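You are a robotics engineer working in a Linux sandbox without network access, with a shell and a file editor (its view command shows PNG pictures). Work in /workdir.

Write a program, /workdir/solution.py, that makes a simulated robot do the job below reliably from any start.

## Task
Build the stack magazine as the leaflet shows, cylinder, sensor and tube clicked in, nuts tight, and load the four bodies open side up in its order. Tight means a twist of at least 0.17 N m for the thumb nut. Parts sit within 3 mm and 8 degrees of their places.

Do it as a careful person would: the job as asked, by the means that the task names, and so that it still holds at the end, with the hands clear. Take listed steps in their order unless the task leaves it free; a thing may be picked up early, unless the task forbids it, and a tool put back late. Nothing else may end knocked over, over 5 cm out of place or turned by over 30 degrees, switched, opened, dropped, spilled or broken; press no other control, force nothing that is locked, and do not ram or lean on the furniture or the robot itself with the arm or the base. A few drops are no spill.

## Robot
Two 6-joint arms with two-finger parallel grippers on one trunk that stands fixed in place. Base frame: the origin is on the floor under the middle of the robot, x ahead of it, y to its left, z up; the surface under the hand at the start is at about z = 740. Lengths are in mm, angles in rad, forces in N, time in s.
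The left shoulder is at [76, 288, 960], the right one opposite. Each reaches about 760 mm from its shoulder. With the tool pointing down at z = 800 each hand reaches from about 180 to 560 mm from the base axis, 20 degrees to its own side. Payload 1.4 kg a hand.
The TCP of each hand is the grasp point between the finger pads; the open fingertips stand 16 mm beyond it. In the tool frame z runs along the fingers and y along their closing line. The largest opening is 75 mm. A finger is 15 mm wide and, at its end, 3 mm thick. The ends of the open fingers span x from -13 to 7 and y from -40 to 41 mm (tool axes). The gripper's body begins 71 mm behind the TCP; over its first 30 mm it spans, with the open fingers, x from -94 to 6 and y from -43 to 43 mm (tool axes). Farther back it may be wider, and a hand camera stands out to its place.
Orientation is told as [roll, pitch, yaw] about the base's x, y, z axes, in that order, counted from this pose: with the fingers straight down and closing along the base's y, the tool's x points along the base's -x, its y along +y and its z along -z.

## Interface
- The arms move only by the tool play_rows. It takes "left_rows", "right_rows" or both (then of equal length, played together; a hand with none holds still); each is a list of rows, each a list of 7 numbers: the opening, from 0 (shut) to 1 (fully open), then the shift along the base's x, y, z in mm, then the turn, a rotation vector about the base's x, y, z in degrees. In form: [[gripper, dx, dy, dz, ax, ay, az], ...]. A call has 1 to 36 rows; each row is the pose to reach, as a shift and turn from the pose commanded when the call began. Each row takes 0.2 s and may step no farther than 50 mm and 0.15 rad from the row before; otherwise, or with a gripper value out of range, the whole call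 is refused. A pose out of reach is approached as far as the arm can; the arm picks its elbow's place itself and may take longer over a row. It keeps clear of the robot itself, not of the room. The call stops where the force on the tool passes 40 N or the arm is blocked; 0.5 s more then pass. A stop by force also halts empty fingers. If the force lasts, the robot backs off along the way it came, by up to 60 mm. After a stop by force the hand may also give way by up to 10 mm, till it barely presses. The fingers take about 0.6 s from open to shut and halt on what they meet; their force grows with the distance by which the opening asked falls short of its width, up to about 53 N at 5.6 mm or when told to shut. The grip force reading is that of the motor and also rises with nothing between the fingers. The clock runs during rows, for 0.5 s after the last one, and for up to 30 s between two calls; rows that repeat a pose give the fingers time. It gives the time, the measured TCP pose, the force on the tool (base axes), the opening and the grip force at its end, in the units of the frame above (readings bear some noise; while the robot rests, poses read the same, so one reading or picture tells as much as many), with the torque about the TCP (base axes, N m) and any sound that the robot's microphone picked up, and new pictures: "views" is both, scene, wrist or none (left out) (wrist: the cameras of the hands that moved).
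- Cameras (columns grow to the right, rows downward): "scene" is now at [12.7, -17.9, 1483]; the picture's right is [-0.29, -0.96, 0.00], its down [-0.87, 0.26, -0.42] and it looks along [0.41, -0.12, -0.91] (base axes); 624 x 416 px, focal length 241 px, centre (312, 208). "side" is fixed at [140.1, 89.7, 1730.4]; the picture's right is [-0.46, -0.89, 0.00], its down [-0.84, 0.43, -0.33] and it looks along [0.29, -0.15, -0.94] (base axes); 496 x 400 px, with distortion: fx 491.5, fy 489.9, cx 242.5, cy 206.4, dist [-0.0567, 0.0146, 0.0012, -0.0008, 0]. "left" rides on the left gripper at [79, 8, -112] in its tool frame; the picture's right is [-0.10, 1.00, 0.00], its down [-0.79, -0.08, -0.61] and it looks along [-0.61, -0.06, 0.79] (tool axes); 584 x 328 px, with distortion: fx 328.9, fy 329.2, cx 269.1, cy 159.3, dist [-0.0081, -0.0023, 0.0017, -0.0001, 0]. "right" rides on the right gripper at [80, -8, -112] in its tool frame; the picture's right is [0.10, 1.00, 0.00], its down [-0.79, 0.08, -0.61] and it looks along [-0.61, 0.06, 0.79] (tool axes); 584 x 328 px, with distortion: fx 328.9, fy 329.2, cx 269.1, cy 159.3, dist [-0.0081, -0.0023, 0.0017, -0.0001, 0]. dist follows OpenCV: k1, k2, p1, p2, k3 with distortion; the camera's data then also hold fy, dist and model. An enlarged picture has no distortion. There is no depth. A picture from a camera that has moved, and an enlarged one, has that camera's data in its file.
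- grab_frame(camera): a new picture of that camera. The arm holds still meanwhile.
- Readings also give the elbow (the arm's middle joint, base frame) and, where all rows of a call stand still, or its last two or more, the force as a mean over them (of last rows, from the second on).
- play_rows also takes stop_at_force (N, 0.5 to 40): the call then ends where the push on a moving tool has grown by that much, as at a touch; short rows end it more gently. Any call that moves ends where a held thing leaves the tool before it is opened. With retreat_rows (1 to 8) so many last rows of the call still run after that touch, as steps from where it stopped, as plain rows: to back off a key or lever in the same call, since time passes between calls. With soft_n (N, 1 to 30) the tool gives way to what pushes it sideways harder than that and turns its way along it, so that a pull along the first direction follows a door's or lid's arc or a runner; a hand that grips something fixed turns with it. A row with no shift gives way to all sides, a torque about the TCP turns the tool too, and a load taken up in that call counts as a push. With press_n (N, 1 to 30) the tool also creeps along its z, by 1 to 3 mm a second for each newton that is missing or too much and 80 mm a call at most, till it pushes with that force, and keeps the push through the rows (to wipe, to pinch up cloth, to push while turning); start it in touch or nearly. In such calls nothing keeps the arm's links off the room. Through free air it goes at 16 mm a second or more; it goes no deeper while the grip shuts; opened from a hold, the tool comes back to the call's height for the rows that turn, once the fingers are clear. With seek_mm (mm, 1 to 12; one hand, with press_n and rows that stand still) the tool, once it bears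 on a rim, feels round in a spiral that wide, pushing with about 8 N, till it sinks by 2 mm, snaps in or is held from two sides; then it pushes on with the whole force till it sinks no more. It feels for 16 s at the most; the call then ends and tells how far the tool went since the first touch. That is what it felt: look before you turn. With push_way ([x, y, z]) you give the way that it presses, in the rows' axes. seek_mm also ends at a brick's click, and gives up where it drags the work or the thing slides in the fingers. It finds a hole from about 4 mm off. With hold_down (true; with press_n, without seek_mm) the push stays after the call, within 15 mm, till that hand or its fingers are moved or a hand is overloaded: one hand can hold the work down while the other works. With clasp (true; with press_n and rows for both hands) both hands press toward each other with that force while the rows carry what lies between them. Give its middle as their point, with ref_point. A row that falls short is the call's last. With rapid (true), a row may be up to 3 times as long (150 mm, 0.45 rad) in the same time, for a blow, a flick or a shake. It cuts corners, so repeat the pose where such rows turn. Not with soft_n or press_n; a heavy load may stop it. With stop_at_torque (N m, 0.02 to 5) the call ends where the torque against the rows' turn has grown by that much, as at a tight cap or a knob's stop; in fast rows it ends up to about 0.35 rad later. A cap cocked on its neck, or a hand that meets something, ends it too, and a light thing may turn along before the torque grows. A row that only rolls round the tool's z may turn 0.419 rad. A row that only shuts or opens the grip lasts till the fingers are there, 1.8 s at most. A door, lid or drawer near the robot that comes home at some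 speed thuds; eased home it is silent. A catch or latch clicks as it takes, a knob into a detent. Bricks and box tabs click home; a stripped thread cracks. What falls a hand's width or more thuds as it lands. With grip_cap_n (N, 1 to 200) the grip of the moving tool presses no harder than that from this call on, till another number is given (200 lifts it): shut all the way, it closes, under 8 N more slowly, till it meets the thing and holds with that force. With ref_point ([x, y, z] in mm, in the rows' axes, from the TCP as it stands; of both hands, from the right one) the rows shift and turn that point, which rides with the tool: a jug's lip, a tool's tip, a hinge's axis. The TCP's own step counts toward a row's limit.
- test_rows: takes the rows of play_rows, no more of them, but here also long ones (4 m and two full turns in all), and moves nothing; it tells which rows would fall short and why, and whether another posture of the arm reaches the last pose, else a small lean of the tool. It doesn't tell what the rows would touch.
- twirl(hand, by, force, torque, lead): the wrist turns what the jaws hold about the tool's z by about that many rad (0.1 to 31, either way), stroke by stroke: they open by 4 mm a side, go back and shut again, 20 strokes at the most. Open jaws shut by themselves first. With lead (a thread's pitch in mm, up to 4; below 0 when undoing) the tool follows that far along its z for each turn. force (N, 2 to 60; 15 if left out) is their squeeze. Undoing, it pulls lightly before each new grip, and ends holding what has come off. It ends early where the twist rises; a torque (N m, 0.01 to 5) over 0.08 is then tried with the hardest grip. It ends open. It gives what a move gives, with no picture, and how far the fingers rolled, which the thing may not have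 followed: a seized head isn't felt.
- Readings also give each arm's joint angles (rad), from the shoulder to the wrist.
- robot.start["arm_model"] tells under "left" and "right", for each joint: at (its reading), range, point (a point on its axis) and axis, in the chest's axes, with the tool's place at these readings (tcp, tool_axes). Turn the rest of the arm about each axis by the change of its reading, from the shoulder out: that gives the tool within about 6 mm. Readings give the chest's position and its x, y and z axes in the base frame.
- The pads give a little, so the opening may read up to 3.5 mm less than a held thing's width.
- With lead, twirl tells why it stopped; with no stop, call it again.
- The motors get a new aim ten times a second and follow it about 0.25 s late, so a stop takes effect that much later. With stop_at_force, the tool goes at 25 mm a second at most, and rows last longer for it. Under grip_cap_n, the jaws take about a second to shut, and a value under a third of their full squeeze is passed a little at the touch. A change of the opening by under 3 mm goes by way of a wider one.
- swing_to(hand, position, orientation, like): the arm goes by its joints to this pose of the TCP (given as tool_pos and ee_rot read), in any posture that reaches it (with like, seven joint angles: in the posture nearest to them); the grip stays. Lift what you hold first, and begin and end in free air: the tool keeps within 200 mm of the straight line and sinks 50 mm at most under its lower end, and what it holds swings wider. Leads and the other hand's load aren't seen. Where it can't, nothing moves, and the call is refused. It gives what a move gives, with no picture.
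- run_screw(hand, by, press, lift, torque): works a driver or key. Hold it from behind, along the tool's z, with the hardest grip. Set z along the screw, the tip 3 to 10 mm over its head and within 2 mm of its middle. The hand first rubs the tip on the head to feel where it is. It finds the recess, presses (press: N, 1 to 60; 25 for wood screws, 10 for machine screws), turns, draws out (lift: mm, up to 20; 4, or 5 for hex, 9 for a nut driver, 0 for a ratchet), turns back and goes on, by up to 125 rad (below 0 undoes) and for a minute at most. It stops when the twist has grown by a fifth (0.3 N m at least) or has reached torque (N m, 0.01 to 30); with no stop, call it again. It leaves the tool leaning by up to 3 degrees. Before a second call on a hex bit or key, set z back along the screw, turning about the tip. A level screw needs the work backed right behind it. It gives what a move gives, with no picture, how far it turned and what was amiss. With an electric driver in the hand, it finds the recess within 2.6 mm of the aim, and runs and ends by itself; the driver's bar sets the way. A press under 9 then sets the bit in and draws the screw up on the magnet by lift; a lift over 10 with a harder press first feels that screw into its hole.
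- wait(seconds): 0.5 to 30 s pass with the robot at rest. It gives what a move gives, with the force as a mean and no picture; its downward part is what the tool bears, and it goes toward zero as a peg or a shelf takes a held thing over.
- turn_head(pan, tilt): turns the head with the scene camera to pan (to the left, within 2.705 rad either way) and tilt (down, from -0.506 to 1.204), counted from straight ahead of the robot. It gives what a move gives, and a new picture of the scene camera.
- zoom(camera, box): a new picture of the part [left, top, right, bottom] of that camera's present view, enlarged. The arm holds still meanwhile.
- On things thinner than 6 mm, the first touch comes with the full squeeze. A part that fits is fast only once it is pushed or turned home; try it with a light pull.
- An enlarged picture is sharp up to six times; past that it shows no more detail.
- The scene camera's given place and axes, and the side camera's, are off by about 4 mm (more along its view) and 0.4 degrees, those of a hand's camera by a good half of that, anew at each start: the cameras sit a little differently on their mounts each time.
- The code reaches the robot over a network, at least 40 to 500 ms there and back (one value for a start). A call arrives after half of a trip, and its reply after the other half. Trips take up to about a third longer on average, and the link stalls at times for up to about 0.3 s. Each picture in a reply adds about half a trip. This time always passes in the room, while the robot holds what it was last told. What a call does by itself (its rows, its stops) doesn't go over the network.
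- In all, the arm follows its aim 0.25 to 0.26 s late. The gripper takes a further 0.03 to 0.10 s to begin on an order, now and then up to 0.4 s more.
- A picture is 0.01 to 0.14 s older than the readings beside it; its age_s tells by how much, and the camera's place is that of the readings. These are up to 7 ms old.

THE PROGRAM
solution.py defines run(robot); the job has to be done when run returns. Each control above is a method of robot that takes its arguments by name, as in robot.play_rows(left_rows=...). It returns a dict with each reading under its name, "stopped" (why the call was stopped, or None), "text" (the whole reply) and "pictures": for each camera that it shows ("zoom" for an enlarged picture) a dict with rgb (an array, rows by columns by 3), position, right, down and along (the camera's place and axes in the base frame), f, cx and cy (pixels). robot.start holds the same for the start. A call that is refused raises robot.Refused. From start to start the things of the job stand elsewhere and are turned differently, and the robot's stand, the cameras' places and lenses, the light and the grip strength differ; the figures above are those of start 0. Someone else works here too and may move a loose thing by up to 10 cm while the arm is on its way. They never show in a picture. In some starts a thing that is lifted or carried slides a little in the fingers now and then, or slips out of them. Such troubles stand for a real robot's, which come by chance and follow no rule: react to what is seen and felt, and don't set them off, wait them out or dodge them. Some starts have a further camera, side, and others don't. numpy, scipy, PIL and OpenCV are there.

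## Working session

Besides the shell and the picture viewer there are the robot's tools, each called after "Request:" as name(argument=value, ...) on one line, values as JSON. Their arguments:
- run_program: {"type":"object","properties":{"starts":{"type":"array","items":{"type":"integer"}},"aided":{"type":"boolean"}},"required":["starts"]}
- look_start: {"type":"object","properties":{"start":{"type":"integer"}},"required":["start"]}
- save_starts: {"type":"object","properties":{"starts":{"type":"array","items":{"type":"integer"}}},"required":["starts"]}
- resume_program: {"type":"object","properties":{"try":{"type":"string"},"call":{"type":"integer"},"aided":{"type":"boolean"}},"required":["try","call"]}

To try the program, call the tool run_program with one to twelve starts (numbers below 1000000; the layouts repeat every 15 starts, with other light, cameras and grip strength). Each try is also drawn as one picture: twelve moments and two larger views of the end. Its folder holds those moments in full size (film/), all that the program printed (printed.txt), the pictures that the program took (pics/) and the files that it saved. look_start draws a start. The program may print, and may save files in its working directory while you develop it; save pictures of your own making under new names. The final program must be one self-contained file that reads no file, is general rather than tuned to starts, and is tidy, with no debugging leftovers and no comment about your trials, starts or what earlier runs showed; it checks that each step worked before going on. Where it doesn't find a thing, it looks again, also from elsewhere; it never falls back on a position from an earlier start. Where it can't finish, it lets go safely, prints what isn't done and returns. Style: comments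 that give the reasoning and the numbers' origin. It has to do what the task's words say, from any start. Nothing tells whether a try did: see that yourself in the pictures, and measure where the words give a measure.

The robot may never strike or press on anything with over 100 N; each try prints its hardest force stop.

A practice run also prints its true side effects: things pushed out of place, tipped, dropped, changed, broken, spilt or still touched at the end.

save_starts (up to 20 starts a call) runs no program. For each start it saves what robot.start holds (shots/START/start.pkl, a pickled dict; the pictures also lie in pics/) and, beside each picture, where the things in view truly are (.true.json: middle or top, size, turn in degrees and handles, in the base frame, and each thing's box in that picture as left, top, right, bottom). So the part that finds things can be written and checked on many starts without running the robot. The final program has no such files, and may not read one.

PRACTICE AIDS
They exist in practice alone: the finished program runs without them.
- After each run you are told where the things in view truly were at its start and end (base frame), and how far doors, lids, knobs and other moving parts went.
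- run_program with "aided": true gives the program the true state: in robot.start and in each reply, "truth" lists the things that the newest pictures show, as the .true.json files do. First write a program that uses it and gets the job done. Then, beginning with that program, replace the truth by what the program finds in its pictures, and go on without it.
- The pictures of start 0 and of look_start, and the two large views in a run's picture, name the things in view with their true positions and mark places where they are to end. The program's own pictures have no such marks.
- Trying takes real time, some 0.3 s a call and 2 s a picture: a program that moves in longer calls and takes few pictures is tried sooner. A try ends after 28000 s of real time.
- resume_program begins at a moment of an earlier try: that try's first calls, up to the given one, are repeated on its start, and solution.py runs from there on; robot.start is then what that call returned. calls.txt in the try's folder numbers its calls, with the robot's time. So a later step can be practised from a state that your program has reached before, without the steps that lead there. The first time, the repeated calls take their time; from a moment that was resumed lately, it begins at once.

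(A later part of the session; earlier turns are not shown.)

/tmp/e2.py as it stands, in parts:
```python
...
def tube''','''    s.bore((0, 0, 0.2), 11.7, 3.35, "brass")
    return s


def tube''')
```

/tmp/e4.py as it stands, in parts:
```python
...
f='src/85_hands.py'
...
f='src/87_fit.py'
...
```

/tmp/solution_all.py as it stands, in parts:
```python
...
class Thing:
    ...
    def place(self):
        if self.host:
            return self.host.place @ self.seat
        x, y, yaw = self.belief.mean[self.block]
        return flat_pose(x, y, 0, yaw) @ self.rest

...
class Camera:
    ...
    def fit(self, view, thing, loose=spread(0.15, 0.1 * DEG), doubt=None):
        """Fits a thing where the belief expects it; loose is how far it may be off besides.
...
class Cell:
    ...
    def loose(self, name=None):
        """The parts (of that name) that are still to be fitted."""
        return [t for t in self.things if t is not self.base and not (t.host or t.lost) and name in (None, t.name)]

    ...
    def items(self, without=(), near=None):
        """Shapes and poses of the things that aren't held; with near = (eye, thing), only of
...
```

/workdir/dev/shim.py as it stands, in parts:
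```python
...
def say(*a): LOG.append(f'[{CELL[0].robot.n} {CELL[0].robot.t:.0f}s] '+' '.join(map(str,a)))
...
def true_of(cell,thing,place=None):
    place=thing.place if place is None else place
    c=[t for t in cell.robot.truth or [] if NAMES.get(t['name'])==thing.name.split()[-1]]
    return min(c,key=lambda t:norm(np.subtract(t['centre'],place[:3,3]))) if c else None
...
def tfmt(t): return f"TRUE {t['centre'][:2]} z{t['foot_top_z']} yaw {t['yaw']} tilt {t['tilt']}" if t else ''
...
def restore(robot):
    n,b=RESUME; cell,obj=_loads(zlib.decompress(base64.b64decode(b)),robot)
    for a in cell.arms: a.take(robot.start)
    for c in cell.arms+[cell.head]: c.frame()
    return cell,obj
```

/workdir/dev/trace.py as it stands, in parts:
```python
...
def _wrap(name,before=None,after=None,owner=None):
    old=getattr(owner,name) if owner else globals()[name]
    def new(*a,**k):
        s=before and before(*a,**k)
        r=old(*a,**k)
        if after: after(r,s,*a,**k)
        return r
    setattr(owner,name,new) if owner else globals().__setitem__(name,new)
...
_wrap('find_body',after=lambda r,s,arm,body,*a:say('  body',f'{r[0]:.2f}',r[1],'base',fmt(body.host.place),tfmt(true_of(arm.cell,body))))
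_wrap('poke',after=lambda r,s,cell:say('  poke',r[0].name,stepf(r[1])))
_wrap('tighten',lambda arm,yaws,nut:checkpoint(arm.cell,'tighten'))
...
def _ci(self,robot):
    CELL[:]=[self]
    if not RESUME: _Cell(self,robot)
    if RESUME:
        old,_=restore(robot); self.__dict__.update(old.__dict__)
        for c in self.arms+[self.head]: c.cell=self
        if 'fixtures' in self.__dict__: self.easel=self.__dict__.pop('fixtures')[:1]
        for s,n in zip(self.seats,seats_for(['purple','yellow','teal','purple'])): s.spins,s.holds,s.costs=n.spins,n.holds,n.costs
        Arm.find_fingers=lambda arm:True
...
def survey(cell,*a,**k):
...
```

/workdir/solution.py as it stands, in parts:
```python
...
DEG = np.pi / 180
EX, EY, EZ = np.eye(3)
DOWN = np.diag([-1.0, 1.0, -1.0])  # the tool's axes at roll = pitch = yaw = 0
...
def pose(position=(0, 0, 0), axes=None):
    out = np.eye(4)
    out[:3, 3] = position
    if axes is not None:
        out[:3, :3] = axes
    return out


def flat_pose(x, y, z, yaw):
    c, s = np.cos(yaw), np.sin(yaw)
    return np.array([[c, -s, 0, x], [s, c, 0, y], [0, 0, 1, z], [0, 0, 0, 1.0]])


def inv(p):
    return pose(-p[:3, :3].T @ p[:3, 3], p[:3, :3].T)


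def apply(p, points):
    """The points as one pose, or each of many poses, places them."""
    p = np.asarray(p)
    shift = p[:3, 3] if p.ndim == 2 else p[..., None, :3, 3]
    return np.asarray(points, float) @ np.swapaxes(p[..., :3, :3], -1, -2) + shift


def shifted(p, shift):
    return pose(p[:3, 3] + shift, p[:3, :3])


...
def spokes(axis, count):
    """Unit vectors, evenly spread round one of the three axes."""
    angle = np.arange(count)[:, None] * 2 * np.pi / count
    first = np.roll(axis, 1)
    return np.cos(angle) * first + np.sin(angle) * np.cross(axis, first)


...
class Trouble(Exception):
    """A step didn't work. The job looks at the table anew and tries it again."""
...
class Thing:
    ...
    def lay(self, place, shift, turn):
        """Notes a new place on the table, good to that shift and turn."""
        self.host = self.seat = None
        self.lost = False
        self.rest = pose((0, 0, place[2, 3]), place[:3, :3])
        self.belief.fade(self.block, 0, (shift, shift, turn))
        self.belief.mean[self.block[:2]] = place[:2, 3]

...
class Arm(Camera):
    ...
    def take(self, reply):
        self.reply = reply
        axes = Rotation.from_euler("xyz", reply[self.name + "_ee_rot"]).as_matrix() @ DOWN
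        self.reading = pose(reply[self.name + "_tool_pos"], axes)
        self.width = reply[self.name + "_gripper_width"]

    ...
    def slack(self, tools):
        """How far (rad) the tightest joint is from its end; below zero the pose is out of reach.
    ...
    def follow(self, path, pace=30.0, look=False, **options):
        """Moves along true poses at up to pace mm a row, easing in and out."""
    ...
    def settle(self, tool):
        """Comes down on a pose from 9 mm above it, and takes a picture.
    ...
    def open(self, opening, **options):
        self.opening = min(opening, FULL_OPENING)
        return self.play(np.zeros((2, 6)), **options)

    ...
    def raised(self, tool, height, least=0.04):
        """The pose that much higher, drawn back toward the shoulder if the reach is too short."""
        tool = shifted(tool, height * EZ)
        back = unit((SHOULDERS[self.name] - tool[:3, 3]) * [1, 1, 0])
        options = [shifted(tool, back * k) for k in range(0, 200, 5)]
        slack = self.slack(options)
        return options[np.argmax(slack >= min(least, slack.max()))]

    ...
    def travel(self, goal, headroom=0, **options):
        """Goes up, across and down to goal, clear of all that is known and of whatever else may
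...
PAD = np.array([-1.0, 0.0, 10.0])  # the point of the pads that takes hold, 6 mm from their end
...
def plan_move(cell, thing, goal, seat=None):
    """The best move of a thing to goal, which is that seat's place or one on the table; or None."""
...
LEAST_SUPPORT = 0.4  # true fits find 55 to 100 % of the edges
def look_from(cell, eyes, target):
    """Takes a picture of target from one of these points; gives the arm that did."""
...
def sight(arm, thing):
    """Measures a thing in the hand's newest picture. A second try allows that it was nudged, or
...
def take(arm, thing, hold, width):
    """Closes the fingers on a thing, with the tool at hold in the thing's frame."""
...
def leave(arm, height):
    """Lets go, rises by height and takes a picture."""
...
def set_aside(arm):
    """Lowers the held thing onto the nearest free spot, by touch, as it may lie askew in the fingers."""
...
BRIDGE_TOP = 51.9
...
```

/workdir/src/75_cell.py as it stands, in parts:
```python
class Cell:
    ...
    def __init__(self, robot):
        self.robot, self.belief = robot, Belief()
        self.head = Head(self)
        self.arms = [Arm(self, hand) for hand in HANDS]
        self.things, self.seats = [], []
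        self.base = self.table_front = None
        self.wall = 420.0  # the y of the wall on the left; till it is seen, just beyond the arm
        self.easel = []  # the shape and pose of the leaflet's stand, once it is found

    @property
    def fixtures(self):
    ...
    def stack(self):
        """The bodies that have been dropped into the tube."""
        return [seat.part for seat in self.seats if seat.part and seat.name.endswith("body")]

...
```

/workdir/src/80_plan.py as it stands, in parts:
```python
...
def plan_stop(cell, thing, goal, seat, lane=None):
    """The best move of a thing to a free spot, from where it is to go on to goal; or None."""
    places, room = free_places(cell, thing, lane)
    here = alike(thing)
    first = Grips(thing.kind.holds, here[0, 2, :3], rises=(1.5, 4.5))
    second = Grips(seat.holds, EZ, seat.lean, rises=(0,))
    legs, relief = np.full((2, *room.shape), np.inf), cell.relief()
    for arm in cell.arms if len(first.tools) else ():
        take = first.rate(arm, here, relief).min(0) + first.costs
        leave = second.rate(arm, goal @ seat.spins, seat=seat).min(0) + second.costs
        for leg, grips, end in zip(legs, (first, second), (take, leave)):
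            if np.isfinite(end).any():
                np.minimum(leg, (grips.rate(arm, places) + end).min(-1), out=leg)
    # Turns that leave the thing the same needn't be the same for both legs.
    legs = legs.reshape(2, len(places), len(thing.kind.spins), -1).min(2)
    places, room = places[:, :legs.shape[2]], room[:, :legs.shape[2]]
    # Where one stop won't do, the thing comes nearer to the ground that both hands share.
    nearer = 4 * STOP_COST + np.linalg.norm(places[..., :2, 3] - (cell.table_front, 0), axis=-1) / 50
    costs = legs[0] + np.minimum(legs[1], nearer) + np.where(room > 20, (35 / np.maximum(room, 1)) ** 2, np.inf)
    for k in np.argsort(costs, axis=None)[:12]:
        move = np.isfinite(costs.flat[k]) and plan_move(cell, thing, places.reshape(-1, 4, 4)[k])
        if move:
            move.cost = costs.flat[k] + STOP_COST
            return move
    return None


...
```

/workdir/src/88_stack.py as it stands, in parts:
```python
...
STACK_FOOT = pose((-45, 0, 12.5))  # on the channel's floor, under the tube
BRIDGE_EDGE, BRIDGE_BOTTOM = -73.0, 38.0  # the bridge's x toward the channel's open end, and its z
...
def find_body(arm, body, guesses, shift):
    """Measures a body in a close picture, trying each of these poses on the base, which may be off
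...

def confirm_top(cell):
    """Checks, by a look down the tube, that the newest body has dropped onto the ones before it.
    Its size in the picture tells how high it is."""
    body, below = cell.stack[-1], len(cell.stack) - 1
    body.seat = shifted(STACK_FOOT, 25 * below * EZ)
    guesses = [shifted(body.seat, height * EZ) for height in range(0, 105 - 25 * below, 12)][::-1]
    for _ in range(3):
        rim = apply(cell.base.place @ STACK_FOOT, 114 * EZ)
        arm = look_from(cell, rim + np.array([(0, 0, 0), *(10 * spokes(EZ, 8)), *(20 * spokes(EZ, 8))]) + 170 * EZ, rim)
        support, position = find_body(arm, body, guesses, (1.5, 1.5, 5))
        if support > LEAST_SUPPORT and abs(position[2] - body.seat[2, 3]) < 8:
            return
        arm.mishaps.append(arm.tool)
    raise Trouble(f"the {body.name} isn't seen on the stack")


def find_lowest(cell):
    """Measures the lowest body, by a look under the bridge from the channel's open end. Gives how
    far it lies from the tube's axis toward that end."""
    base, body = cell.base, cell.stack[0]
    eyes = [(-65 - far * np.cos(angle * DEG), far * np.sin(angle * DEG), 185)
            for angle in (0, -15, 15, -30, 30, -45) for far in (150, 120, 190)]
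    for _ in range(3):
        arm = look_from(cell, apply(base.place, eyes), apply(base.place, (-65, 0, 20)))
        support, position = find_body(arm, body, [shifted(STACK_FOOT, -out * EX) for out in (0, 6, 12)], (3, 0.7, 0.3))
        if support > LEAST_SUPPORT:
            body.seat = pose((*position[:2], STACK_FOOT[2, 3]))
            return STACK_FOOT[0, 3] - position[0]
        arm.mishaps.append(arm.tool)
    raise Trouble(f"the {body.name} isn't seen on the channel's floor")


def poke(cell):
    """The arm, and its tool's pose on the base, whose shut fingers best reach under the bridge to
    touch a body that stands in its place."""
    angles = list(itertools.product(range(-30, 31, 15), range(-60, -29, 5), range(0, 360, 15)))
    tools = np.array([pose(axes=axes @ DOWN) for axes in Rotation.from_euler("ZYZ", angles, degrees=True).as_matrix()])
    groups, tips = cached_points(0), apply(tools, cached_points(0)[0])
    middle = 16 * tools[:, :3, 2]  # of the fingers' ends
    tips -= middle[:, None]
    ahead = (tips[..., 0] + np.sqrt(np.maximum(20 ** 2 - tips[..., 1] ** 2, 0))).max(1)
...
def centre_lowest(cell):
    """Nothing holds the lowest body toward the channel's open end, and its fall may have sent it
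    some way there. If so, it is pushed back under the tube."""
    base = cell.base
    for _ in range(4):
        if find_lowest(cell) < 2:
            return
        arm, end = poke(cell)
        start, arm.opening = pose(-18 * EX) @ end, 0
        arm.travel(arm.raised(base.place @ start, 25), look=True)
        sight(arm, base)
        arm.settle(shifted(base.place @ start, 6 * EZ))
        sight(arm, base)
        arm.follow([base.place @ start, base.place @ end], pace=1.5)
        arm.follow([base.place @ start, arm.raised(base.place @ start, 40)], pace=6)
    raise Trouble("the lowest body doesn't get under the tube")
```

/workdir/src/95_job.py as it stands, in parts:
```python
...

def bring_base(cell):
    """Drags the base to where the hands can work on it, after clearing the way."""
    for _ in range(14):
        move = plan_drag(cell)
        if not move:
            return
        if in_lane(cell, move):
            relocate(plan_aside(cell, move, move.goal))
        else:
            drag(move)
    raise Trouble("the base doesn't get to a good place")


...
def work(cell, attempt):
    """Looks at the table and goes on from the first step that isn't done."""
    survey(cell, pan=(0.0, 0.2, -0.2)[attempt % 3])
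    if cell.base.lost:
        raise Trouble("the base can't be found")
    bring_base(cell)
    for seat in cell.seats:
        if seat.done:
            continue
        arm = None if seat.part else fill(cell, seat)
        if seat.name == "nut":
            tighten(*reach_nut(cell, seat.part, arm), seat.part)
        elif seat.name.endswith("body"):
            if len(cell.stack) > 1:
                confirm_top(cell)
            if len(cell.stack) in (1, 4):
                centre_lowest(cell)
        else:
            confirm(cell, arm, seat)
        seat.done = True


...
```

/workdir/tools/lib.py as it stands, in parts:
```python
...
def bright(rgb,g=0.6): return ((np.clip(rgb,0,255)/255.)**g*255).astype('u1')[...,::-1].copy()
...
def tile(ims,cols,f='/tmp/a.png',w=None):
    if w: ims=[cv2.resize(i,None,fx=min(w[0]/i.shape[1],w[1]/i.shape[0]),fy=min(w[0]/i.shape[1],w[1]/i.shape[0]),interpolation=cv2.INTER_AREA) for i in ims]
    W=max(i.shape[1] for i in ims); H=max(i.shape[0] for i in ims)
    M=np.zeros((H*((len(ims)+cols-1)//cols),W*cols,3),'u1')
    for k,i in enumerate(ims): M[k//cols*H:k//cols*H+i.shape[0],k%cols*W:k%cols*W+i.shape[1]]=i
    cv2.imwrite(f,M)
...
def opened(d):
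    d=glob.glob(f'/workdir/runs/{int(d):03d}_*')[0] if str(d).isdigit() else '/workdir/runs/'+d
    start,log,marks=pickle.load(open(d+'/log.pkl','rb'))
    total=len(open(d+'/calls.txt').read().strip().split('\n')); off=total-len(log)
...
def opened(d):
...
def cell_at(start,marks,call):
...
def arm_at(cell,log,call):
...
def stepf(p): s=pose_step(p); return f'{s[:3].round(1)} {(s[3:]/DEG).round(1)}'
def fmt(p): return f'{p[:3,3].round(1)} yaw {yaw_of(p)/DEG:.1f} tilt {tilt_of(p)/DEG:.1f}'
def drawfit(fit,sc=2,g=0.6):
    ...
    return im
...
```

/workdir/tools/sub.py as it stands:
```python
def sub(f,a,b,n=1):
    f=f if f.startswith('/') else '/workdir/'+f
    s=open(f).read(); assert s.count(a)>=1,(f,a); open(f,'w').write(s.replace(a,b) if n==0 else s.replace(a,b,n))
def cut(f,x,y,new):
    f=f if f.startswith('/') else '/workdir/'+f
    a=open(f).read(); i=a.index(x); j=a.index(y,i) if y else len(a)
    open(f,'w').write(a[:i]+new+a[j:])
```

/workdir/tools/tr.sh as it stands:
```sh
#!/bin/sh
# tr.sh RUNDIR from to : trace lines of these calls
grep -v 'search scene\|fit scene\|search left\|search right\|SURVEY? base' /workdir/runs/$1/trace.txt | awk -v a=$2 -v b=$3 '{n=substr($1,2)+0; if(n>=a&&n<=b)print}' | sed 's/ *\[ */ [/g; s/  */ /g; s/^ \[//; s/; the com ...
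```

```bash
cd /workdir; export OMP_NUM_THREADS=1; cat > /tmp/ed.py <<'E'
exec(open('/workdir/tools/sub.py').read())
cut('src/88_stack.py','def confirm_top(cell):','def find_lowest(cell):','''def confirm_top(cell):
    """Checks, by a look down the tube, that the newest body has dropped onto the ones before it.
    Its size in the picture tells how high it is. The first one may well be out of sight down there."""
    body, below, too_high = cell.stack[-1], len(cell.stack) - 1, 0
    body.seat = shifted(STACK_FOOT, 25 * below * EZ)
    guesses = [shifted(body.seat, height * EZ) for height in range(0, 105 - 25 * below, 12)][::-1]
    for _ in range(3):
        rim = apply(cell.base.place @ STACK_FOOT, 114 * EZ)
        arm = look_from(cell, rim + np.array([(0, 0, 0), *(10 * spokes(EZ, 8)), *(20 * spokes(EZ, 8))]) + 170 * EZ, rim)
        support, position = find_body(arm, body, guesses, (1.5, 1.5, 5))
        if support > LEAST_SUPPORT and abs(position[2] - body.seat[2, 3]) < 8:
            return
        too_high += support > LEAST_SUPPORT and abs(position[2] - BRIDGE_BOTTOM) < 10
        arm.mishaps.append(arm.tool)
    cell.jammed = not below and too_high > 1
    if below or cell.jammed:
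        raise Trouble(f"the {body.name} hasn't dropped to its place")


def lift_out(arm, seat, height):
    """Draws the gripped part up out of its seat, whose step is then to be done anew, and sets it on the table."""
    thing = arm.held
    thing.lay(thing.place, 5, 10 * DEG)
    thing.suspect, seat.part, seat.done = True, None, False
    arm.follow([shifted(arm.tool, height * EZ)], pace=2)
    set_aside(arm)


def unjam(cell):
    """The first body has caught on a wall of the channel and hangs askew in the bridge. Neither
    shaking nor a push frees it, so the tube, whose catch gives at about 5 N, comes off again, and
    the fingers take the body out by the 5 mm that stand over the bridge."""
    base, (tube_seat, seat) = cell.base, cell.seats[6:8]
    if tube_seat.part:
        move = plan_move(cell, tube_seat.part, tube_seat.part.place)
        if not move:
            raise Trouble("no hand can get at the tube")
        take(move.arm, move.thing, move.hold, move.width)
        lift_out(move.arm, tube_seat, 30)
    body = seat.part
    body.seat = shifted(STACK_FOOT, 20 * EZ)
    # It leans across the channel, so the fingers close along it.
    holds = [flat_pose(*STACK_FOOT[:2, 3], BRIDGE_TOP + 6.8, yaw) @ pose(-DOWN @ PAD, DOWN) for yaw in (-90 * DEG, 90 * DEG)]
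    arm, hold = max(itertools.product(cell.arms, holds), key=lambda way: way[0].slack(base.place @ way[1]))
    arm.opening = 54
    arm.travel(arm.raised(base.place @ hold, 30), look=True)
    for height in (10, 2, 0):
        sight(arm, base)
        arm.settle(shifted(base.place @ hold, height * EZ))
    arm.open(0)
    cell.jammed = False
    if arm.width < 30:
        leave(arm, 45)  # it has dropped by itself
        return
    arm.held, arm.grip = body, inv(arm.tool) @ body.place
    lift_out(arm, seat, 28)


''')
sub('src/88_stack.py','''        if support > LEAST_SUPPORT:
            body.seat = pose((*position[:2], STACK_FOOT[2, 3]))''','''        if support > LEAST_SUPPORT and position[0] < STACK_FOOT[0, 3] + 3.5:  # the pusher stands beyond that
            body.seat = pose((*position[:2], STACK_FOOT[2, 3]))''')
sub('src/95_job.py','''            if len(cell.stack) > 1:
                confirm_top(cell)
''','''            confirm_top(cell)
''')
sub('src/95_job.py','''    bring_base(cell)
    for seat in cell.seats:
''','''    if cell.jammed:
        unjam(cell)
        survey(cell, pan=0.0)
    bring_base(cell)
    for seat in cell.seats:
''')
sub('src/75_cell.py','''        self.easel = []  # the shape and pose of the leaflet's stand, once it is found
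''','''        self.easel = []  # the shape and pose of the leaflet's stand, once it is found
        self.jammed = False  # the first body hangs in the bridge
''')
sub('dev/trace.py',"old,_=restore(robot); self.__dict__.update(old.__dict__)","old,_=restore(robot); self.jammed=False; self.__dict__.update(old.__dict__)")
sub('dev/trace.py',"_wrap('poke',","_wrap('lift_out',lambda arm,seat,h:say('  lift out',arm.held.name,arm.width,tfmt(true_of(arm.cell,arm.held))),lambda r,s,arm,seat,h:say('  out',[tfmt(t) for t in arm.cell.robot.truth or [] if 'body' in t['name'] or 'stack' in t['name']]))\n_wrap('poke',")
E
python3 /tmp/ed.py; cat > dev/e_stop8.py <<'E'
_cl=centre_lowest
def centre_lowest(cell):
    _cl(cell); raise Enough
E
python3 - <<'E'
import re
s=open('/workdir/dev/trace.py').read()
print(s[-500:])
E
tools/build.sh dev/shim.py dev/state.py dev/e_stop8.py dev/trace.py; python3 -c "import ast;ast.parse(open('/workdir/solution.py').read())"
```

```text
)): say('  SURVEY?',t.name,'LOST'*t.lost,fmt(t.place),tfmt(q))
    if STOP_AFTER=='survey':
        find_window(cell,cell.loose('sensor')[0])
        for t in cell.things: say('  =',t.name,'LOST'*t.lost,fmt(t.place),tfmt(true_of(cell,t)))
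        raise Enough
_run=run
def run(robot):
    robot=Shim(robot)
    try: _run(robot)
    except Enough: pass
    except Exception: print(traceback.format_exc()[-900:]); LOG.append(traceback.format_exc())
    robot.save(); print('calls',robot.n,'t',robot.t)
```

Request:
resume_program(try="045_start70", call=331, aided=true)

```text
start 70: the program ran to its end; ended at 1309 s after 83 calls; force stops 0; side effects: none; picture: runs/050_start70/film.png
truly, at the start (base frame, mm): magazine base middle [505.0, 43.0, 771.0], turned -87.0 degrees; pusher block middle [327.0, 236.0, 751.0], turned 49.0 degrees; tube bridge middle [330.0, 114.0, 747.0], turned -120.0 degrees; wide-bore cylinder body middle [472.0, -156.0, 752.0], turned -154.0 degrees; wide-bore cylinder body middle [372.0, 6.0, 752.0], turned -113.0 degrees; wide-bore cylinder body middle [398.0, -154.0, 752.0], turned 5.0 degrees; wide-bore cylinder body middle [586.0, -264.0, 752.0], turned 53.0 degrees; feed cylinder middle [566.0, 324.0, 756.0], turned -171.0 degrees; light sensor middle [464.0, 239.0, 761.0], turned -150.0 degrees; thumb nut middle [389.0, 202.0, 746.0], turned 66.0 degrees; thumb nut middle [371.0, -347.0, 746.0], turned -19.0 degrees; stack tube middle [277.0, -14.0, 782.0], turned -116.0 degrees
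truly, at the end (base frame, mm): magazine base middle [427.0, 28.0, 771.0], turned -52.0 degrees; pusher block middle [429.0, 25.0, 763.0], turned -52.0 degrees; tube bridge middle [399.0, 63.0, 785.0], turned -51.0 degrees; wide-bore cylinder body middle [400.0, 63.0, 764.0], turned -136.0 degrees; wide-bore cylinder body middle [473.0, -420.0, 752.0], turned -167.0 degrees; wide-bore cylinder body middle [398.0, -154.0, 752.0], turned 5.0 degrees; wide-bore cylinder body middle [586.0, -264.0, 752.0], turned 53.0 degrees; feed cylinder middle [467.0, -22.0, 774.0], turned -52.0 degrees; light sensor middle [402.0, 134.0, 769.0], turned -51.0 degrees; thumb nut middle [444.0, 100.0, 798.0], turned 12.0 degrees; thumb nut middle [353.0, 27.0, 798.0], turned -164.0 degrees; stack tube middle [399.0, 63.0, 824.0], turned 114.0 degrees; magazine leaflet middle [763.0, 52.0, 873.0], turned -86.0 degrees
Trouble: the purple body hasn't dropped to its place.
calls 414 t 1307.7
```

```bash
cd /workdir; tools/tr.sh 050_start70 331 420 230 | sed 's/base \[.*tilt 0.0 //'
```

```text
334 0s] -- drag None TRUE [426.0, 28.0] z [740.0, 803.0] yaw -52.0 tilt 0
336 1091s] body 0.88 [-44.7 1.1 35.82] TRUE [399.0, 63.0] z [772.0, 804.0] yaw -122.0 tilt 7
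338 1097s] body 0.88 [-44.72 1.26 35.82] TRUE [399.0, 63.0] z [772.0, 804.0] yaw -122.0 tilt 7
340 1102s] body 0.85 [-44.86 0.98 38.2 ] TRUE [399.0, 63.0] z [772.0, 804.0] yaw -122.0 tilt 7
340 1102s] !!!!! TROUBLE the purple body hasn't dropped to its place < run run work new confirm_top
355 1131s] took tube in 3 w 47.1 gf 53.3
355 1131s] lift out tube 47.1 TRUE [399.0, 63.0] z [782.0, 866.0] yaw 4.0 tilt 0
356 1135s] ~ pop 
356 1135s] set aside tube
361 1147s] out ['TRUE [400.0, 64.0] z [765.0, 804.0] yaw -121.0 tilt 16', 'TRUE [473.0, -420.0] z [740.0, 765.0] yaw -167.0 tilt 0', 'TRUE [398.0, -154.0] z [740.0, 765.0] yaw 5.0 tilt 0', 'TRUE [586.0, -264.0] z [740.0, 765.0] ya
366 1166s] lift out purple body 38.5 TRUE [400.0, 64.0] z [765.0, 804.0] yaw -121.0 tilt 16
367 1170s] set aside purple body
372 1182s] out ['TRUE [340.0, 180.0] z [740.0, 765.0] yaw -138.0 tilt 0', 'TRUE [473.0, -420.0] z [740.0, 765.0] yaw -167.0 tilt 0', 'TRUE [398.0, -154.0] z [740.0, 765.0] yaw 5.0 tilt 0', 'TRUE [586.0, -264.0] z [740.0, 765.0] ya
384 1199s] fit left tube sup 0.28 innov [-0.2 -2.3 0.5] [-3.2 -0. -0. ]
384 1199s] inspect tube [294.9 1.7 740. ] yaw 11.4 tilt 0.0 TRUE [296.0, 1.0] z [740.0, 824.0] yaw -5.0 tilt 0
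385 1202s] fit left purple body sup 0.33 innov [-0. 1.1 -4.9] [0.6 0. 0. ]
385 1202s] inspect purple body [337.9 181.2 740. ] yaw 9.8 tilt 0.0 TRUE [340.0, 180.0] z [740.0, 765.0] yaw -138.0 tilt 0
385 1202s] -- drag None TRUE [427.0, 28.0] z [740.0, 803.0] yaw -52.0 tilt 0
385 1202s] ===== tube:l lean 0/0 w48 cost 0.3 from [295. 2.] to [396. 63.] 129
388 1223s] took tube in 3 w 46.8 gf 52.7
390 1230s] held tube d1 sup 1.00 [0.1 0.1 -0.5] [0.2 -0.3 -0. ] w 46.8
392 1241s] lined in 2 [0.1 -0. 0.8] [0. -0.2 0.1]
396 1261s] ~ snap 
397 1263s] eased [-3.6, 2.5, 3.4]
399 1267s] seated [-0. -0.2 0.2] [-0.6 0.4 -0. ] 0.96 TRUE [399.0, 63.0] z [782.0, 866.0] yaw 114.0 tilt 0
399 1267s] ===== purple body:l lean 0/0 w40 cost 0.3 from [337. 181.] to [397. 63.] 9
403 1280s] took purple body in 4 w 39.0 gf 52.8
405 1284s] held purple body d1 sup 0.77 [0.2 0.1 -0. ] [-0. -0.3 -0. ] w 39.0
406 1289s] lined in 1 [0.1 -0.5 -0.7] [-0.1 -0.1 0. ]
407 1293s] at [0.3 0.1 -0.8] [0. 0.3 0. ] F [0.6, 0.0, -0.1]
412 1302s] body 0.60 [-43.82 0.01 11.63] TRUE [400.0, 63.0] z [752.0, 777.0] yaw -136.0 tilt 0
414 1308s] body 0.44 [-44.99 -0. 12.5 ] TRUE [400.0, 63.0] z [752.0, 777.0] yaw -136.0 tilt 0
```

```bash
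cd /workdir; export OMP_NUM_THREADS=1; cat > /tmp/ed.py <<'E'
exec(open('/workdir/tools/sub.py').read())
sub('src/88_stack.py','''    Its size in the picture tells how high it is. The first one may well be out of sight down there."""''','''    Its size in the picture tells how high it is. Tells if it was seen, as the first one may not be."""''')
sub('src/88_stack.py','''abs(position[2] - body.seat[2, 3]) < 8:
            return
''','''abs(position[2] - body.seat[2, 3]) < 8:
            return True
''')
sub('src/88_stack.py','''hasn't dropped to its place")
''','''hasn't dropped to its place")
    return False
''')
sub('src/88_stack.py','''    far it lies from the tube's axis toward that end."""''','''    far it lies from the tube's axis toward that end; None if it isn't seen."""''')
sub('src/88_stack.py','''    raise Trouble(f"the {body.name} isn't seen on the channel's floor")
''','''    return None
''')
sub('src/88_stack.py','''If so, it is pushed back under the tube."""''','''If so, it is pushed back under the tube. Tells if it was seen in its place."""''')
sub('src/88_stack.py','''        if find_lowest(cell) < 2:
            return
''','''        out = find_lowest(cell)
        if out is None or out < 2:
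            return out is not None
''')
sub('src/95_job.py','''            confirm_top(cell)
            if len(cell.stack) in (1, 4):
                centre_lowest(cell)
''','''            seen = confirm_top(cell)
            if len(cell.stack) in (1, 4) and not (centre_lowest(cell) or seen):
                raise Trouble(f"the {seat.name} isn't seen on the channel's floor")
''')
E
python3 /tmp/ed.py; tools/tr.sh 045_start80 60 100 200; echo; tools/tr.sh 045_start80 150 200 200
```

```text
62 245s] lined in 4 [0.1 0.5 -0.7] [0.1 0.1 -0. ]
64 251s] at [0.6 0.7 0.2] [0.2 -0. -0. ] F [0.0, -0.9, 6.8]
65 253s] eased [1.4, -1.0, 4.2]
67 257s] pushed to [4.4 2.5 12. ] [0.5 0.6 0.1] [1.2, 0.0, 3.9]
69 260s] seated [0.1 0.8 -0.3] [1.1 -0.2 0.3] 0.99 TRUE [396.0, 29.0] z [752.0, 774.0] yaw -50.0 tilt 0
69 260s] ===== cylinder:l lean 0/0 w22 cost 1.9 from [602. 258.] to [433. -21.] -50
71 272s] fit left cylinder sup 0.74 innov [-1. -4.8 -0.6] [-0.2 -0. -0.7]
72 274s] ~ stopped in row 5 (left hand): the force on the tool passed its limit at 40 N (the readings are from after the stop)
72 274s] !!!!! TROUBLE the left arm was held up (stopped in row 5 (left hand): the force on the tool passed its limit at 40 N (the readings are from after the stop)) < fill new take follow play_poses
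86 306s] fit left cylinder sup 0.27 innov [0.4 -0.9 4. ] [0.1 -0.6 0. ]
86 306s] fit left cylinder sup 0.26 innov [-0.4 1.4 -0.3] [0.2 -0.7 -0. ]
86 306s] inspect cylinder [599.5 255. 740. ] yaw 93.1 tilt 0.0 TRUE [602.0, 259.0] z [740.0, 772.0] yaw 94.0 tilt 0
86 306s] -- drag None base [391.6 30. 740. ] yaw -50.5 tilt 0.0 TRUE [392.0, 32.0] z [740.0, 803.0] yaw -50.0 tilt 0
86 306s] -- stop cylinder:l lean 10/10 w22 cost 6.7 from [599. 255.] to [538. 150.] -120
87 326s] fit left cylinder sup 0.36 innov [1.4 -5.9 1.2] [-0.1 0.1 0.1]
87 326s] fit left cylinder sup 0.68 innov [0.3 -12.1 7.4] [-0.4 -0. 0.3]
88 329s] fit left cylinder sup 0.52 innov [0.2 4.7 -0.8] [0.1 0. 0. ]
89 330s] ~ stopped in row 5 (left hand): the force on the tool passed its limit at 40 N (the readings are from after the stop)
89 330s] !!!!! TROUBLE the left arm was held up (stopped in row 5 (left hand): the force on the tool passed its limit at 40 N (the readings are from after the stop)) < relocate new take follow play_po

150 512s] seated [-0.8 -0.2 0.1] [-0.8 -0.2 0. ] 0.93 TRUE [365.0, 66.0] z [778.0, 792.0] yaw -50.0 tilt 0
150 512s] ===== nut:l lean 0/0 w22 cost 0.5 from [287. 330.] to [407. 102.] -70
153 522s] took nut in 3 w 20.3 gf 50.9
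155 526s] held nut d1 sup 0.41 [-3. 0.1 -1.5] [-0. -1.4 -0. ] w 20.1
155 526s] held nut d5 sup 0.33 [6. 0.4 5.1] [-0.1 2.9 -0. ] w 20.1
159 546s] fit left base sup 0.62 innov [0.9 3.8 -0.8] [-0. 0.1 -0.1]
161 555s] lined in 6 [-0.9 -0. 3.7] [0.2 0.4 0.1]
163 561s] at [-3.2 4.7 6.5] [1.6 0.6 0.7] F [-2.2, 0.8, 7.4]
164 566s] eased [-0.1, 0.1, 3.5]
167 568s] held nut d1 sup 0.17 [-0.6 -0. -0.5] [0. -0.3 0. ] w 20.3
167 568s] held nut d5 sup 0.41 [7.1 0.2 1.1] [0.2 -6.7 -0. ] w 20.3
174 600s] !!!!! TROUBLE the nut can't be lined up < work fill insert new line_up
175 602s] set aside nut
192 633s] inspect nut LOST [379.8 -268.8 740. ] yaw 12.8 tilt 0.0 TRUE [381.0, -265.0] z [740.0, 752.0] yaw 63.0 tilt 0
194 638s] SURVEY? nut [485.3 88.9 751. ] yaw 102.1 tilt 90.0 TRUE [492.0, 89.0] z [740.0, 752.0] yaw -156.0 tilt 0
194 638s] -- drag None base [394.4 29.1 740. ] yaw -51.5 tilt 0.0 TRUE [395.0, 32.0] z [740.0, 803.0] yaw -51.0 tilt 0
194 638s] ===== nut:l lean 0/0 w22 cost 0.5 from [491. 86.] to [412. 100.] 108
198 656s] took nut in 4 w 20.6 gf 51.6
200 662s] held nut d1 sup 0.71 [0.3 -0.1 -0.1] [0.1 -0.4 0. ] w 20.6
200 662s] fit left base sup 0.82 innov [-2.3 3.3 0.3] [0.1 0.4 0.7]
```

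```bash
cd /workdir; cat src/40_vision.py | sed -n 60,221p; cat tools/lib.py
```

```text
        rays = unit(np.concatenate([points, points - aside, points + aside]))
        depth, faces, stuff = (a.reshape(3, len(index), *a.shape[1:])
                               for a in cast(others if shape.clear else [(shape, place), *others], rays))
        distance = np.linalg.norm(points, axis=1)
        keep = (depth[0] > distance - 0.3) & (stretch > 0.3)
        keep &= (depth[1:] > distance - 4 - 3 / scale).all(0)
        same = stuff[1] == stuff[2]
        crease = same & ((faces[1] * faces[2]).sum(1) < 0.8) & ~np.isin(stuff[1], (TABLE, BLACK, FINGER))
        contrast = PALETTE[stuff[2]] - PALETTE[stuff[1]]
        strength = np.linalg.norm(contrast, axis=1)
        signed = strength > np.where((stuff[1:] == METAL).any(0), 0.7, 0.25)
        dim = np.isin(stuff[1:], (BLACK, FINGER)).all(0)
        # Creases are rounded and metal has highlights, so outlines of known contrast count most.
        # Where a wall meets a floor, its shadow smears the edge.
        weight = np.where(signed, 1.0, np.where(same, 0.25, 0.35))
        corner = ~same & (depth[1:] < distance + 1.5 + 3 / scale).all(0)
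        weight *= np.where(corner & ((faces[1] * faces[2]).sum(1) < 0.8), 0.4, 1.0)
        if shape.clear:
            covered = shape.solids[0].hit(inv(place)[:3, 3], rays @ place[:3, :3])[0].reshape(3, -1) < np.inf
            keep &= (covered[1] != covered[2]) & same
            signed, weight = np.ones_like(keep), np.ones(len(keep))
            contrast = np.outer(np.where(covered[2], 1, -1), (-1, 0, 1))
        else:
            keep &= (~same | crease) & ~dim
        if others:
            # The outline of a thing in front (a finger, mostly) would be taken for the edge.
            wide = np.c_[normals, np.zeros(len(index))] * np.maximum(0.8, min(reach, 6) / scale)[:, None]
            front = cast(others, unit(np.concatenate([points - wide, points + wide])))[0]
            keep &= front.reshape(2, -1).min(0) > distance - 8
        self.local = local[index[keep]]
        self.pixels, self.normals, self.scale = pixels[keep], normals[keep], scale[keep]
        # A clear wall makes light ground darker and dark ground lighter, but both a little bluer.
        self.signed, self.contrast = signed[keep], unit(contrast[keep]) * (4 if shape.clear else 1)
        self.weight = (weight * np.minimum(1.0, stretch))[keep]

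    def __len__(self):
        return len(self.local)

    def extend(self, more, offset):
        """Takes in the probes of another shape, which has the pose offset in this one's frame."""
        more.local = apply(offset, more.local)
        for name in ("local", "pixels", "normals", "scale", "signed", "contrast", "weight"):
            setattr(self, name, np.concatenate([getattr(self, name), getattr(more, name)]))

    def respond(self, reach, blur=1.0):
        """The edge's strength (grey levels a pixel) at each whole offset along the normals."""
        pad = int(3 * blur + 1)
        offsets = np.arange(-reach - pad, reach + pad + 1.0)
        pixels = self.pixels[:, None] + offsets[:, None] * self.normals[:, None]
        along = (self.normals[:, ::-1] * [1, -1])[:, None]
        profile = sum(self.view.sample(pixels + k * along) for k in (-1.2, 0, 1.2)) / 3
        slope = ndimage.gaussian_filter1d(profile, blur, axis=1, order=1)[:, pad:-pad]
        size = np.linalg.norm(slope, axis=2)
        expected = np.einsum("nkc,nc->nk", slope, self.contrast)
        return np.where(self.signed[:, None], np.clip(expected, 0, size), size)

    def scan(self, reach):
        """Finds each probe's candidate edges, to a fraction of a pixel."""
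        s = self.respond(reach)
        left, mid, right = s[:, :-2], s[:, 1:-1], s[:, 2:]
        peak = (mid > left) & (mid >= right) & (mid > 2.5)  # about three times the grain
        fraction = 0.5 * (left - right) / np.minimum(left - 2 * mid + right, -1e-6)
        self.offsets = np.arange(1.0 - reach, reach) + np.where(peak, fraction, 0)
        self.peaks = np.where(peak, mid, 0)

    def misses(self, pixels, width):
        """How far the best edge lies from these pixels along the normals, and its strength."""
        gaps = self.offsets - ((pixels - self.pixels) * self.normals).sum(1)[:, None]
        best = (self.peaks ** 0.7 * np.exp(-0.5 * (gaps / np.reshape(width, (-1, 1))) ** 2)).argmax(1)
        rows = np.arange(len(best))
        return gaps[rows, best], self.peaks[rows, best]

    def slopes(self, place):
        """How each probe moves along its normal with a small step of the shape in its own frame."""
        points = apply(place, self.local)
        n = self.normals * self.view.f
        push = np.c_[n, -(n * points[:, :2]).sum(1) / points[:, 2]] / points[:, 2:]
        push = push @ place[:3, :3]
        return np.c_[push, np.cross(self.local, push)]


def best_shift(view, probes, reach):
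    """The shift in the picture, up to reach pixels, that lays the probes on the most edges."""
    stride = max(1.5, reach / 22)
    smooth = cv2.GaussianBlur(view.rgb, (0, 0), 0.8 * stride)
    slope = np.stack([cv2.Sobel(smooth, -1, 1, 0), cv2.Sobel(smooth, -1, 0, 1)], -1) * stride / 8
    steps = np.arange(-round(reach / stride), round(reach / stride) + 1) * stride
    shifts = np.stack(np.meshgrid(steps, steps), -1).reshape(-1, 2)
    score = np.zeros(len(shifts))
    chosen = np.arange(0, len(probes), max(1, len(probes) // 250))
    for k in chosen:
        at = np.rint(probes.pixels[k] + shifts).astype(int)
        seen = view.inside(at)
        across = slope[at[seen, 1], at[seen, 0]] @ probes.normals[k]
        s = across @ probes.contrast[k] if probes.signed[k] else np.linalg.norm(across, axis=1)
        score[seen] += probes.weight[k] * np.tanh(s / 20)  # a strong edge counts no more than a fair one
    return shifts[score.argmax()], score.max() / probes.weight[chosen].sum()


class Fit:
    """A shape's pose in the camera's frame, fitted to a view.

    guess and cov are the prior: a pose, and the covariance of a small step in the shape's frame.
    joined lists shapes that are fast to it and their poses in its frame; others(place) lists what
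    else is in sight. support is the share of the edges that was found.
    """

    def __init__(self, view, shape, guess, cov, others=lambda place: [], joined=()):
        self.view, self.shape, self.guess, self.others, self.joined = view, shape, guess, others, joined
        self.prior = np.linalg.inv(cov)
        self.place, self.information, self.support = guess, np.zeros((6, 6)), 0.0

    def probes(self, place, reach=0.0):
        items = [(shape, place @ offset) for shape, offset in self.joined]
        probes = Probes(self.view, self.shape, place, items + self.others(place), reach)
        for k, (_, offset) in enumerate(self.joined):
            rest = [(self.shape, place), *items[:k], *items[k + 1:], *self.others(place)]
            probes.extend(Probes(self.view, *items[k], rest, reach), offset)
        return probes

    def solve(self, slopes, gaps, weights):
        offset = pose_step(inv(self.guess) @ self.place)
        self.information = slopes.T @ (slopes * weights[:, None])
        step = np.linalg.solve(self.information + self.prior,
                               slopes.T @ (gaps * weights) - self.prior @ offset)
        self.place = self.place @ step_pose(step)

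    def search(self, reach, turns=((0, 0, 0),)):
        """Moves the shape as far as reach pixels across the view, and by one of these turns, to its best match."""
        starts = [self.guess @ pose(axes=rot(turn)) for turn in turns]
        found = [(*best_shift(self.view, probes, reach), probes, start)
                 for probes, start in zip(map(self.probes, starts), starts) if len(probes) >= 8]
        if found:
            shift, _, probes, self.place = max(found, key=lambda match: match[1])
            for _ in range(2):
                moved = self.view.project(apply(self.place, probes.local)) - probes.pixels
                self.solve(probes.slopes(self.place), ((shift - moved) * probes.normals).sum(1),
                           np.full(len(probes), 4.0 / len(probes)))
        return self

    def refine(self, widths):
        """Draws the shape onto the edges that lie within each of these widths (mm) in turn."""
        for width in widths:
            probes = self.probes(self.place, 4)
            if len(probes) < 8:
                self.support = 0.0
                break
            probes.scan(int(min(40, 2.5 * width * np.median(probes.scale) + 3)))
            band = np.maximum(width * probes.scale, 0.8)
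            # An edge is good to about 0.3 pixels, the model to 0.15 mm; six neighbours share their errors.
            variance = 6 * (0.3 ** 2 + (max(0.15, 0.3 * width) * probes.scale) ** 2)
            for _ in range(3):
                gaps, strength = probes.misses(self.view.project(apply(self.place, probes.local)), band)
                trust = strength / (strength + 6) / (1 + (gaps / (0.7 * band)) ** 2) ** 2
                self.solve(probes.slopes(self.place), gaps, probes.weight * trust / variance)
            found = (strength > 0) & (np.abs(gaps) < np.maximum(0.6 * probes.scale, 1.0))
            self.support = float(np.average(found, weights=probes.weight ** 2))
        return self

    @property
    def cov(self):
        return np.linalg.inv(self.information + self.prior)
import glob,os,pickle,sys
import numpy as np
np.set_printoptions(suppress=True,precision=2,linewidth=170)
_src=''.join(open(f).read() for f in sorted(glob.glob('/workdir/src/[0-9]*.py')))
exec(compile(_src,'solution_all','exec'))
open('/tmp/solution_all.py','w').write(_src)
def loadlog(n):
    return pickle.load(open(glob.glob(f'/workdir/runs/{n:03d}_*/log.pkl')[0],'rb'))
def bright(rgb,g=0.6): return ((np.clip(rgb,0,255)/255.)**g*255).astype('u1')[...,::-1].copy()
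def draw(view,items,sc=2,g=0.6,crop=False,others=()):
    im=cv2.resize(bright(view.rgb,g),None,fx=sc,fy=sc,interpolation=cv2.INTER_CUBIC); allp=[]
    for k,(sh,pl) in enumerate(items):
        p=Probes(view,sh,pl,[it for j,it in enumerate(items) if j!=k]+list(others))
        for u,s in zip(p.pixels,p.signed):
            c=(u+0.5)*sc-0.5
            cv2.circle(im,(int(c[0]*16),int(c[1]*16)),14,(0,0,255) if s else (0,200,0),-1,cv2.LINE_AA,4)
        allp.append(p.pixels)
    if crop:
        a=np.concatenate(allp)
        if len(a):
            lo=np.maximum((a.min(0)-15)*sc,0).astype(int); hi=((a.max(0)+15)*sc).astype(int)
            im=im[lo[1]:hi[1],lo[0]:hi[0]]
    return im
def tile(ims,cols,f='/tmp/a.png',w=None):
    if w: ims=[cv2.resize(i,None,fx=min(w[0]/i.shape[1],w[1]/i.shape[0]),fy=min(w[0]/i.shape[1],w[1]/i.shape[0]),interpolation=cv2.INTER_AREA) for i in ims]
    W=max(i.shape[1] for i in ims); H=max(i.shape[0] for i in ims)
    M=np.zeros((H*((len(ims)+cols-1)//cols),W*cols,3),'u1')
    for k,i in enumerate(ims): M[k//cols*H:k//cols*H+i.shape[0],k%cols*W:k%cols*W+i.shape[1]]=i
    cv2.imwrite(f,M)
def truth_pose(t):
    return flat_pose(t['centre'][0],t['centre'][1],t['foot_top_z'][0],t['yaw']*DEG)
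def opened(d):
    d=glob.glob(f'/workdir/runs/{int(d):03d}_*')[0] if str(d).isdigit() else '/workdir/runs/'+d
    start,log,marks=pickle.load(open(d+'/log.pkl','rb'))
    total=len(open(d+'/calls.txt').read().strip().split('\n')); off=total-len(log)
    return start,{off+1+k:e for k,e in enumerate(log)},marks
_opened=opened
def opened(d):
    start,log,marks=_opened(d)
    for n,k,r in log.values():
        for p in r.get('pictures',{}).values():
            if p['rgb'].ndim<3: p['rgb']=cv2.imdecode(p['rgb'],1)
    return start,log,marks
import io
class Stub: pass
def cell_at(start,marks,call):
    robot=Stub(); robot.start=start
    class U(pickle.Unpickler):
        def persistent_load(s,p):
            return {'robot':lambda:robot,'view':lambda:None,'reply':lambda:None,'cls':lambda:globals()[p[1]],'kind':lambda:KINDS[p[1]],'shape':lambda:KINDS[p[1]].shape}[p[0]]()
    cell=U(io.BytesIO(marks[max(k for k in marks if k<=call)][1])).load()[0]
    for a in cell.arms: a.__dict__.setdefault('mishaps',[])
    return cell
def arm_at(cell,log,call):
    r=log[call][2]; arm=[a for a in cell.arms if a.name in r['pictures']][0]
    for a in cell.arms: a.take(r)
    arm.view=View(r['pictures'][arm.name]); arm.reading=arm.view.pose@inv(arm.given_mount); cell.belief.fade(arm.rest,0,arm.REST); return arm
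def stepf(p): s=pose_step(p); return f'{s[:3].round(1)} {(s[3:]/DEG).round(1)}'
def fmt(p): return f'{p[:3,3].round(1)} yaw {yaw_of(p)/DEG:.1f} tilt {tilt_of(p)/DEG:.1f}'
def drawfit(fit,sc=2,g=0.6):
    im=cv2.resize(bright(fit.view.rgb,g),None,fx=sc,fy=sc,interpolation=cv2.INTER_CUBIC); p=fit.probes(fit.place,4)
    for u,s in zip(p.pixels,p.signed):
        c=(u+0.5)*sc-0.5; cv2.circle(im,(int(c[0]*16),int(c[1]*16)),14,(0,0,255) if s else (0,200,0),-1,cv2.LINE_AA,4)
    return im
def mosaic_at(log,call):
    t=[log[call+1+k][2]['pictures']['zoom'] for k in range(9)]
    return View({**t[0],'rgb':np.vstack([np.hstack([x['rgb'] for x in t[3*j:3*j+3]]) for j in range(3)])})
```

```bash
cd /workdir; export OMP_NUM_THREADS=1; cat > /tmp/a.py <<'E'
exec(open('/workdir/tools/lib.py').read())
start,log,marks=opened('045_start80')
print({k:v[0] for k,v in marks.items() if k<200})
ims=[]
cell=cell_at(start,marks,69); arm=arm_at(cell,log,71); t=cell.loose('cylinder')[0]
print(fmt(t.place)); f=arm.fit(arm.view,t); print(f.support,stepf(inv(f.guess)@f.place),np.sqrt(np.diag(f.expected)),np.sqrt(np.diag(f.cov)))
ims.append(drawfit(f,2)); ims.append(cv2.resize(bright(log[72][2]['pictures']['left']['rgb']),None,fx=2,fy=2) if 'left' in log[72][2]['pictures'] else ims[0])
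for c in (152,153,155):
    p=log[c][2]['pictures']; print(c,log[c][0],list(p))
    for k in p: ims.append(cv2.resize(bright(p[k]['rgb']),(1168,656)))
tile(ims[:4],2,w=(900,506))
E
python3 /tmp/a.py
```

```text
{19: 'plan drag', 30: 'plan drag', 39: 'plan drag', 46: 'plan drag', 53: 'plan pusher', 69: 'plan cylinder', 72: 'let go', 86: 'plan cylinder', 89: 'let go', 103: 'plan cylinder', 121: 'plan sensor', 135: 'plan bridge', 150: 'plan nut', 174: 'let go', 194: 'plan nut'}
[601.8 257.9 740. ] yaw 95.2 tilt 0.0
0.762450918061627 [-1.3 -4.7 -0.2] [-0.1  0.  -0.7] [2.36 2.28 1.46 0.01 0.   0.01] [0.33 0.14 0.5  0.   0.   0.  ]
152 play_rows ['left']
153 play_rows []
155 zoom ['zoom']
```

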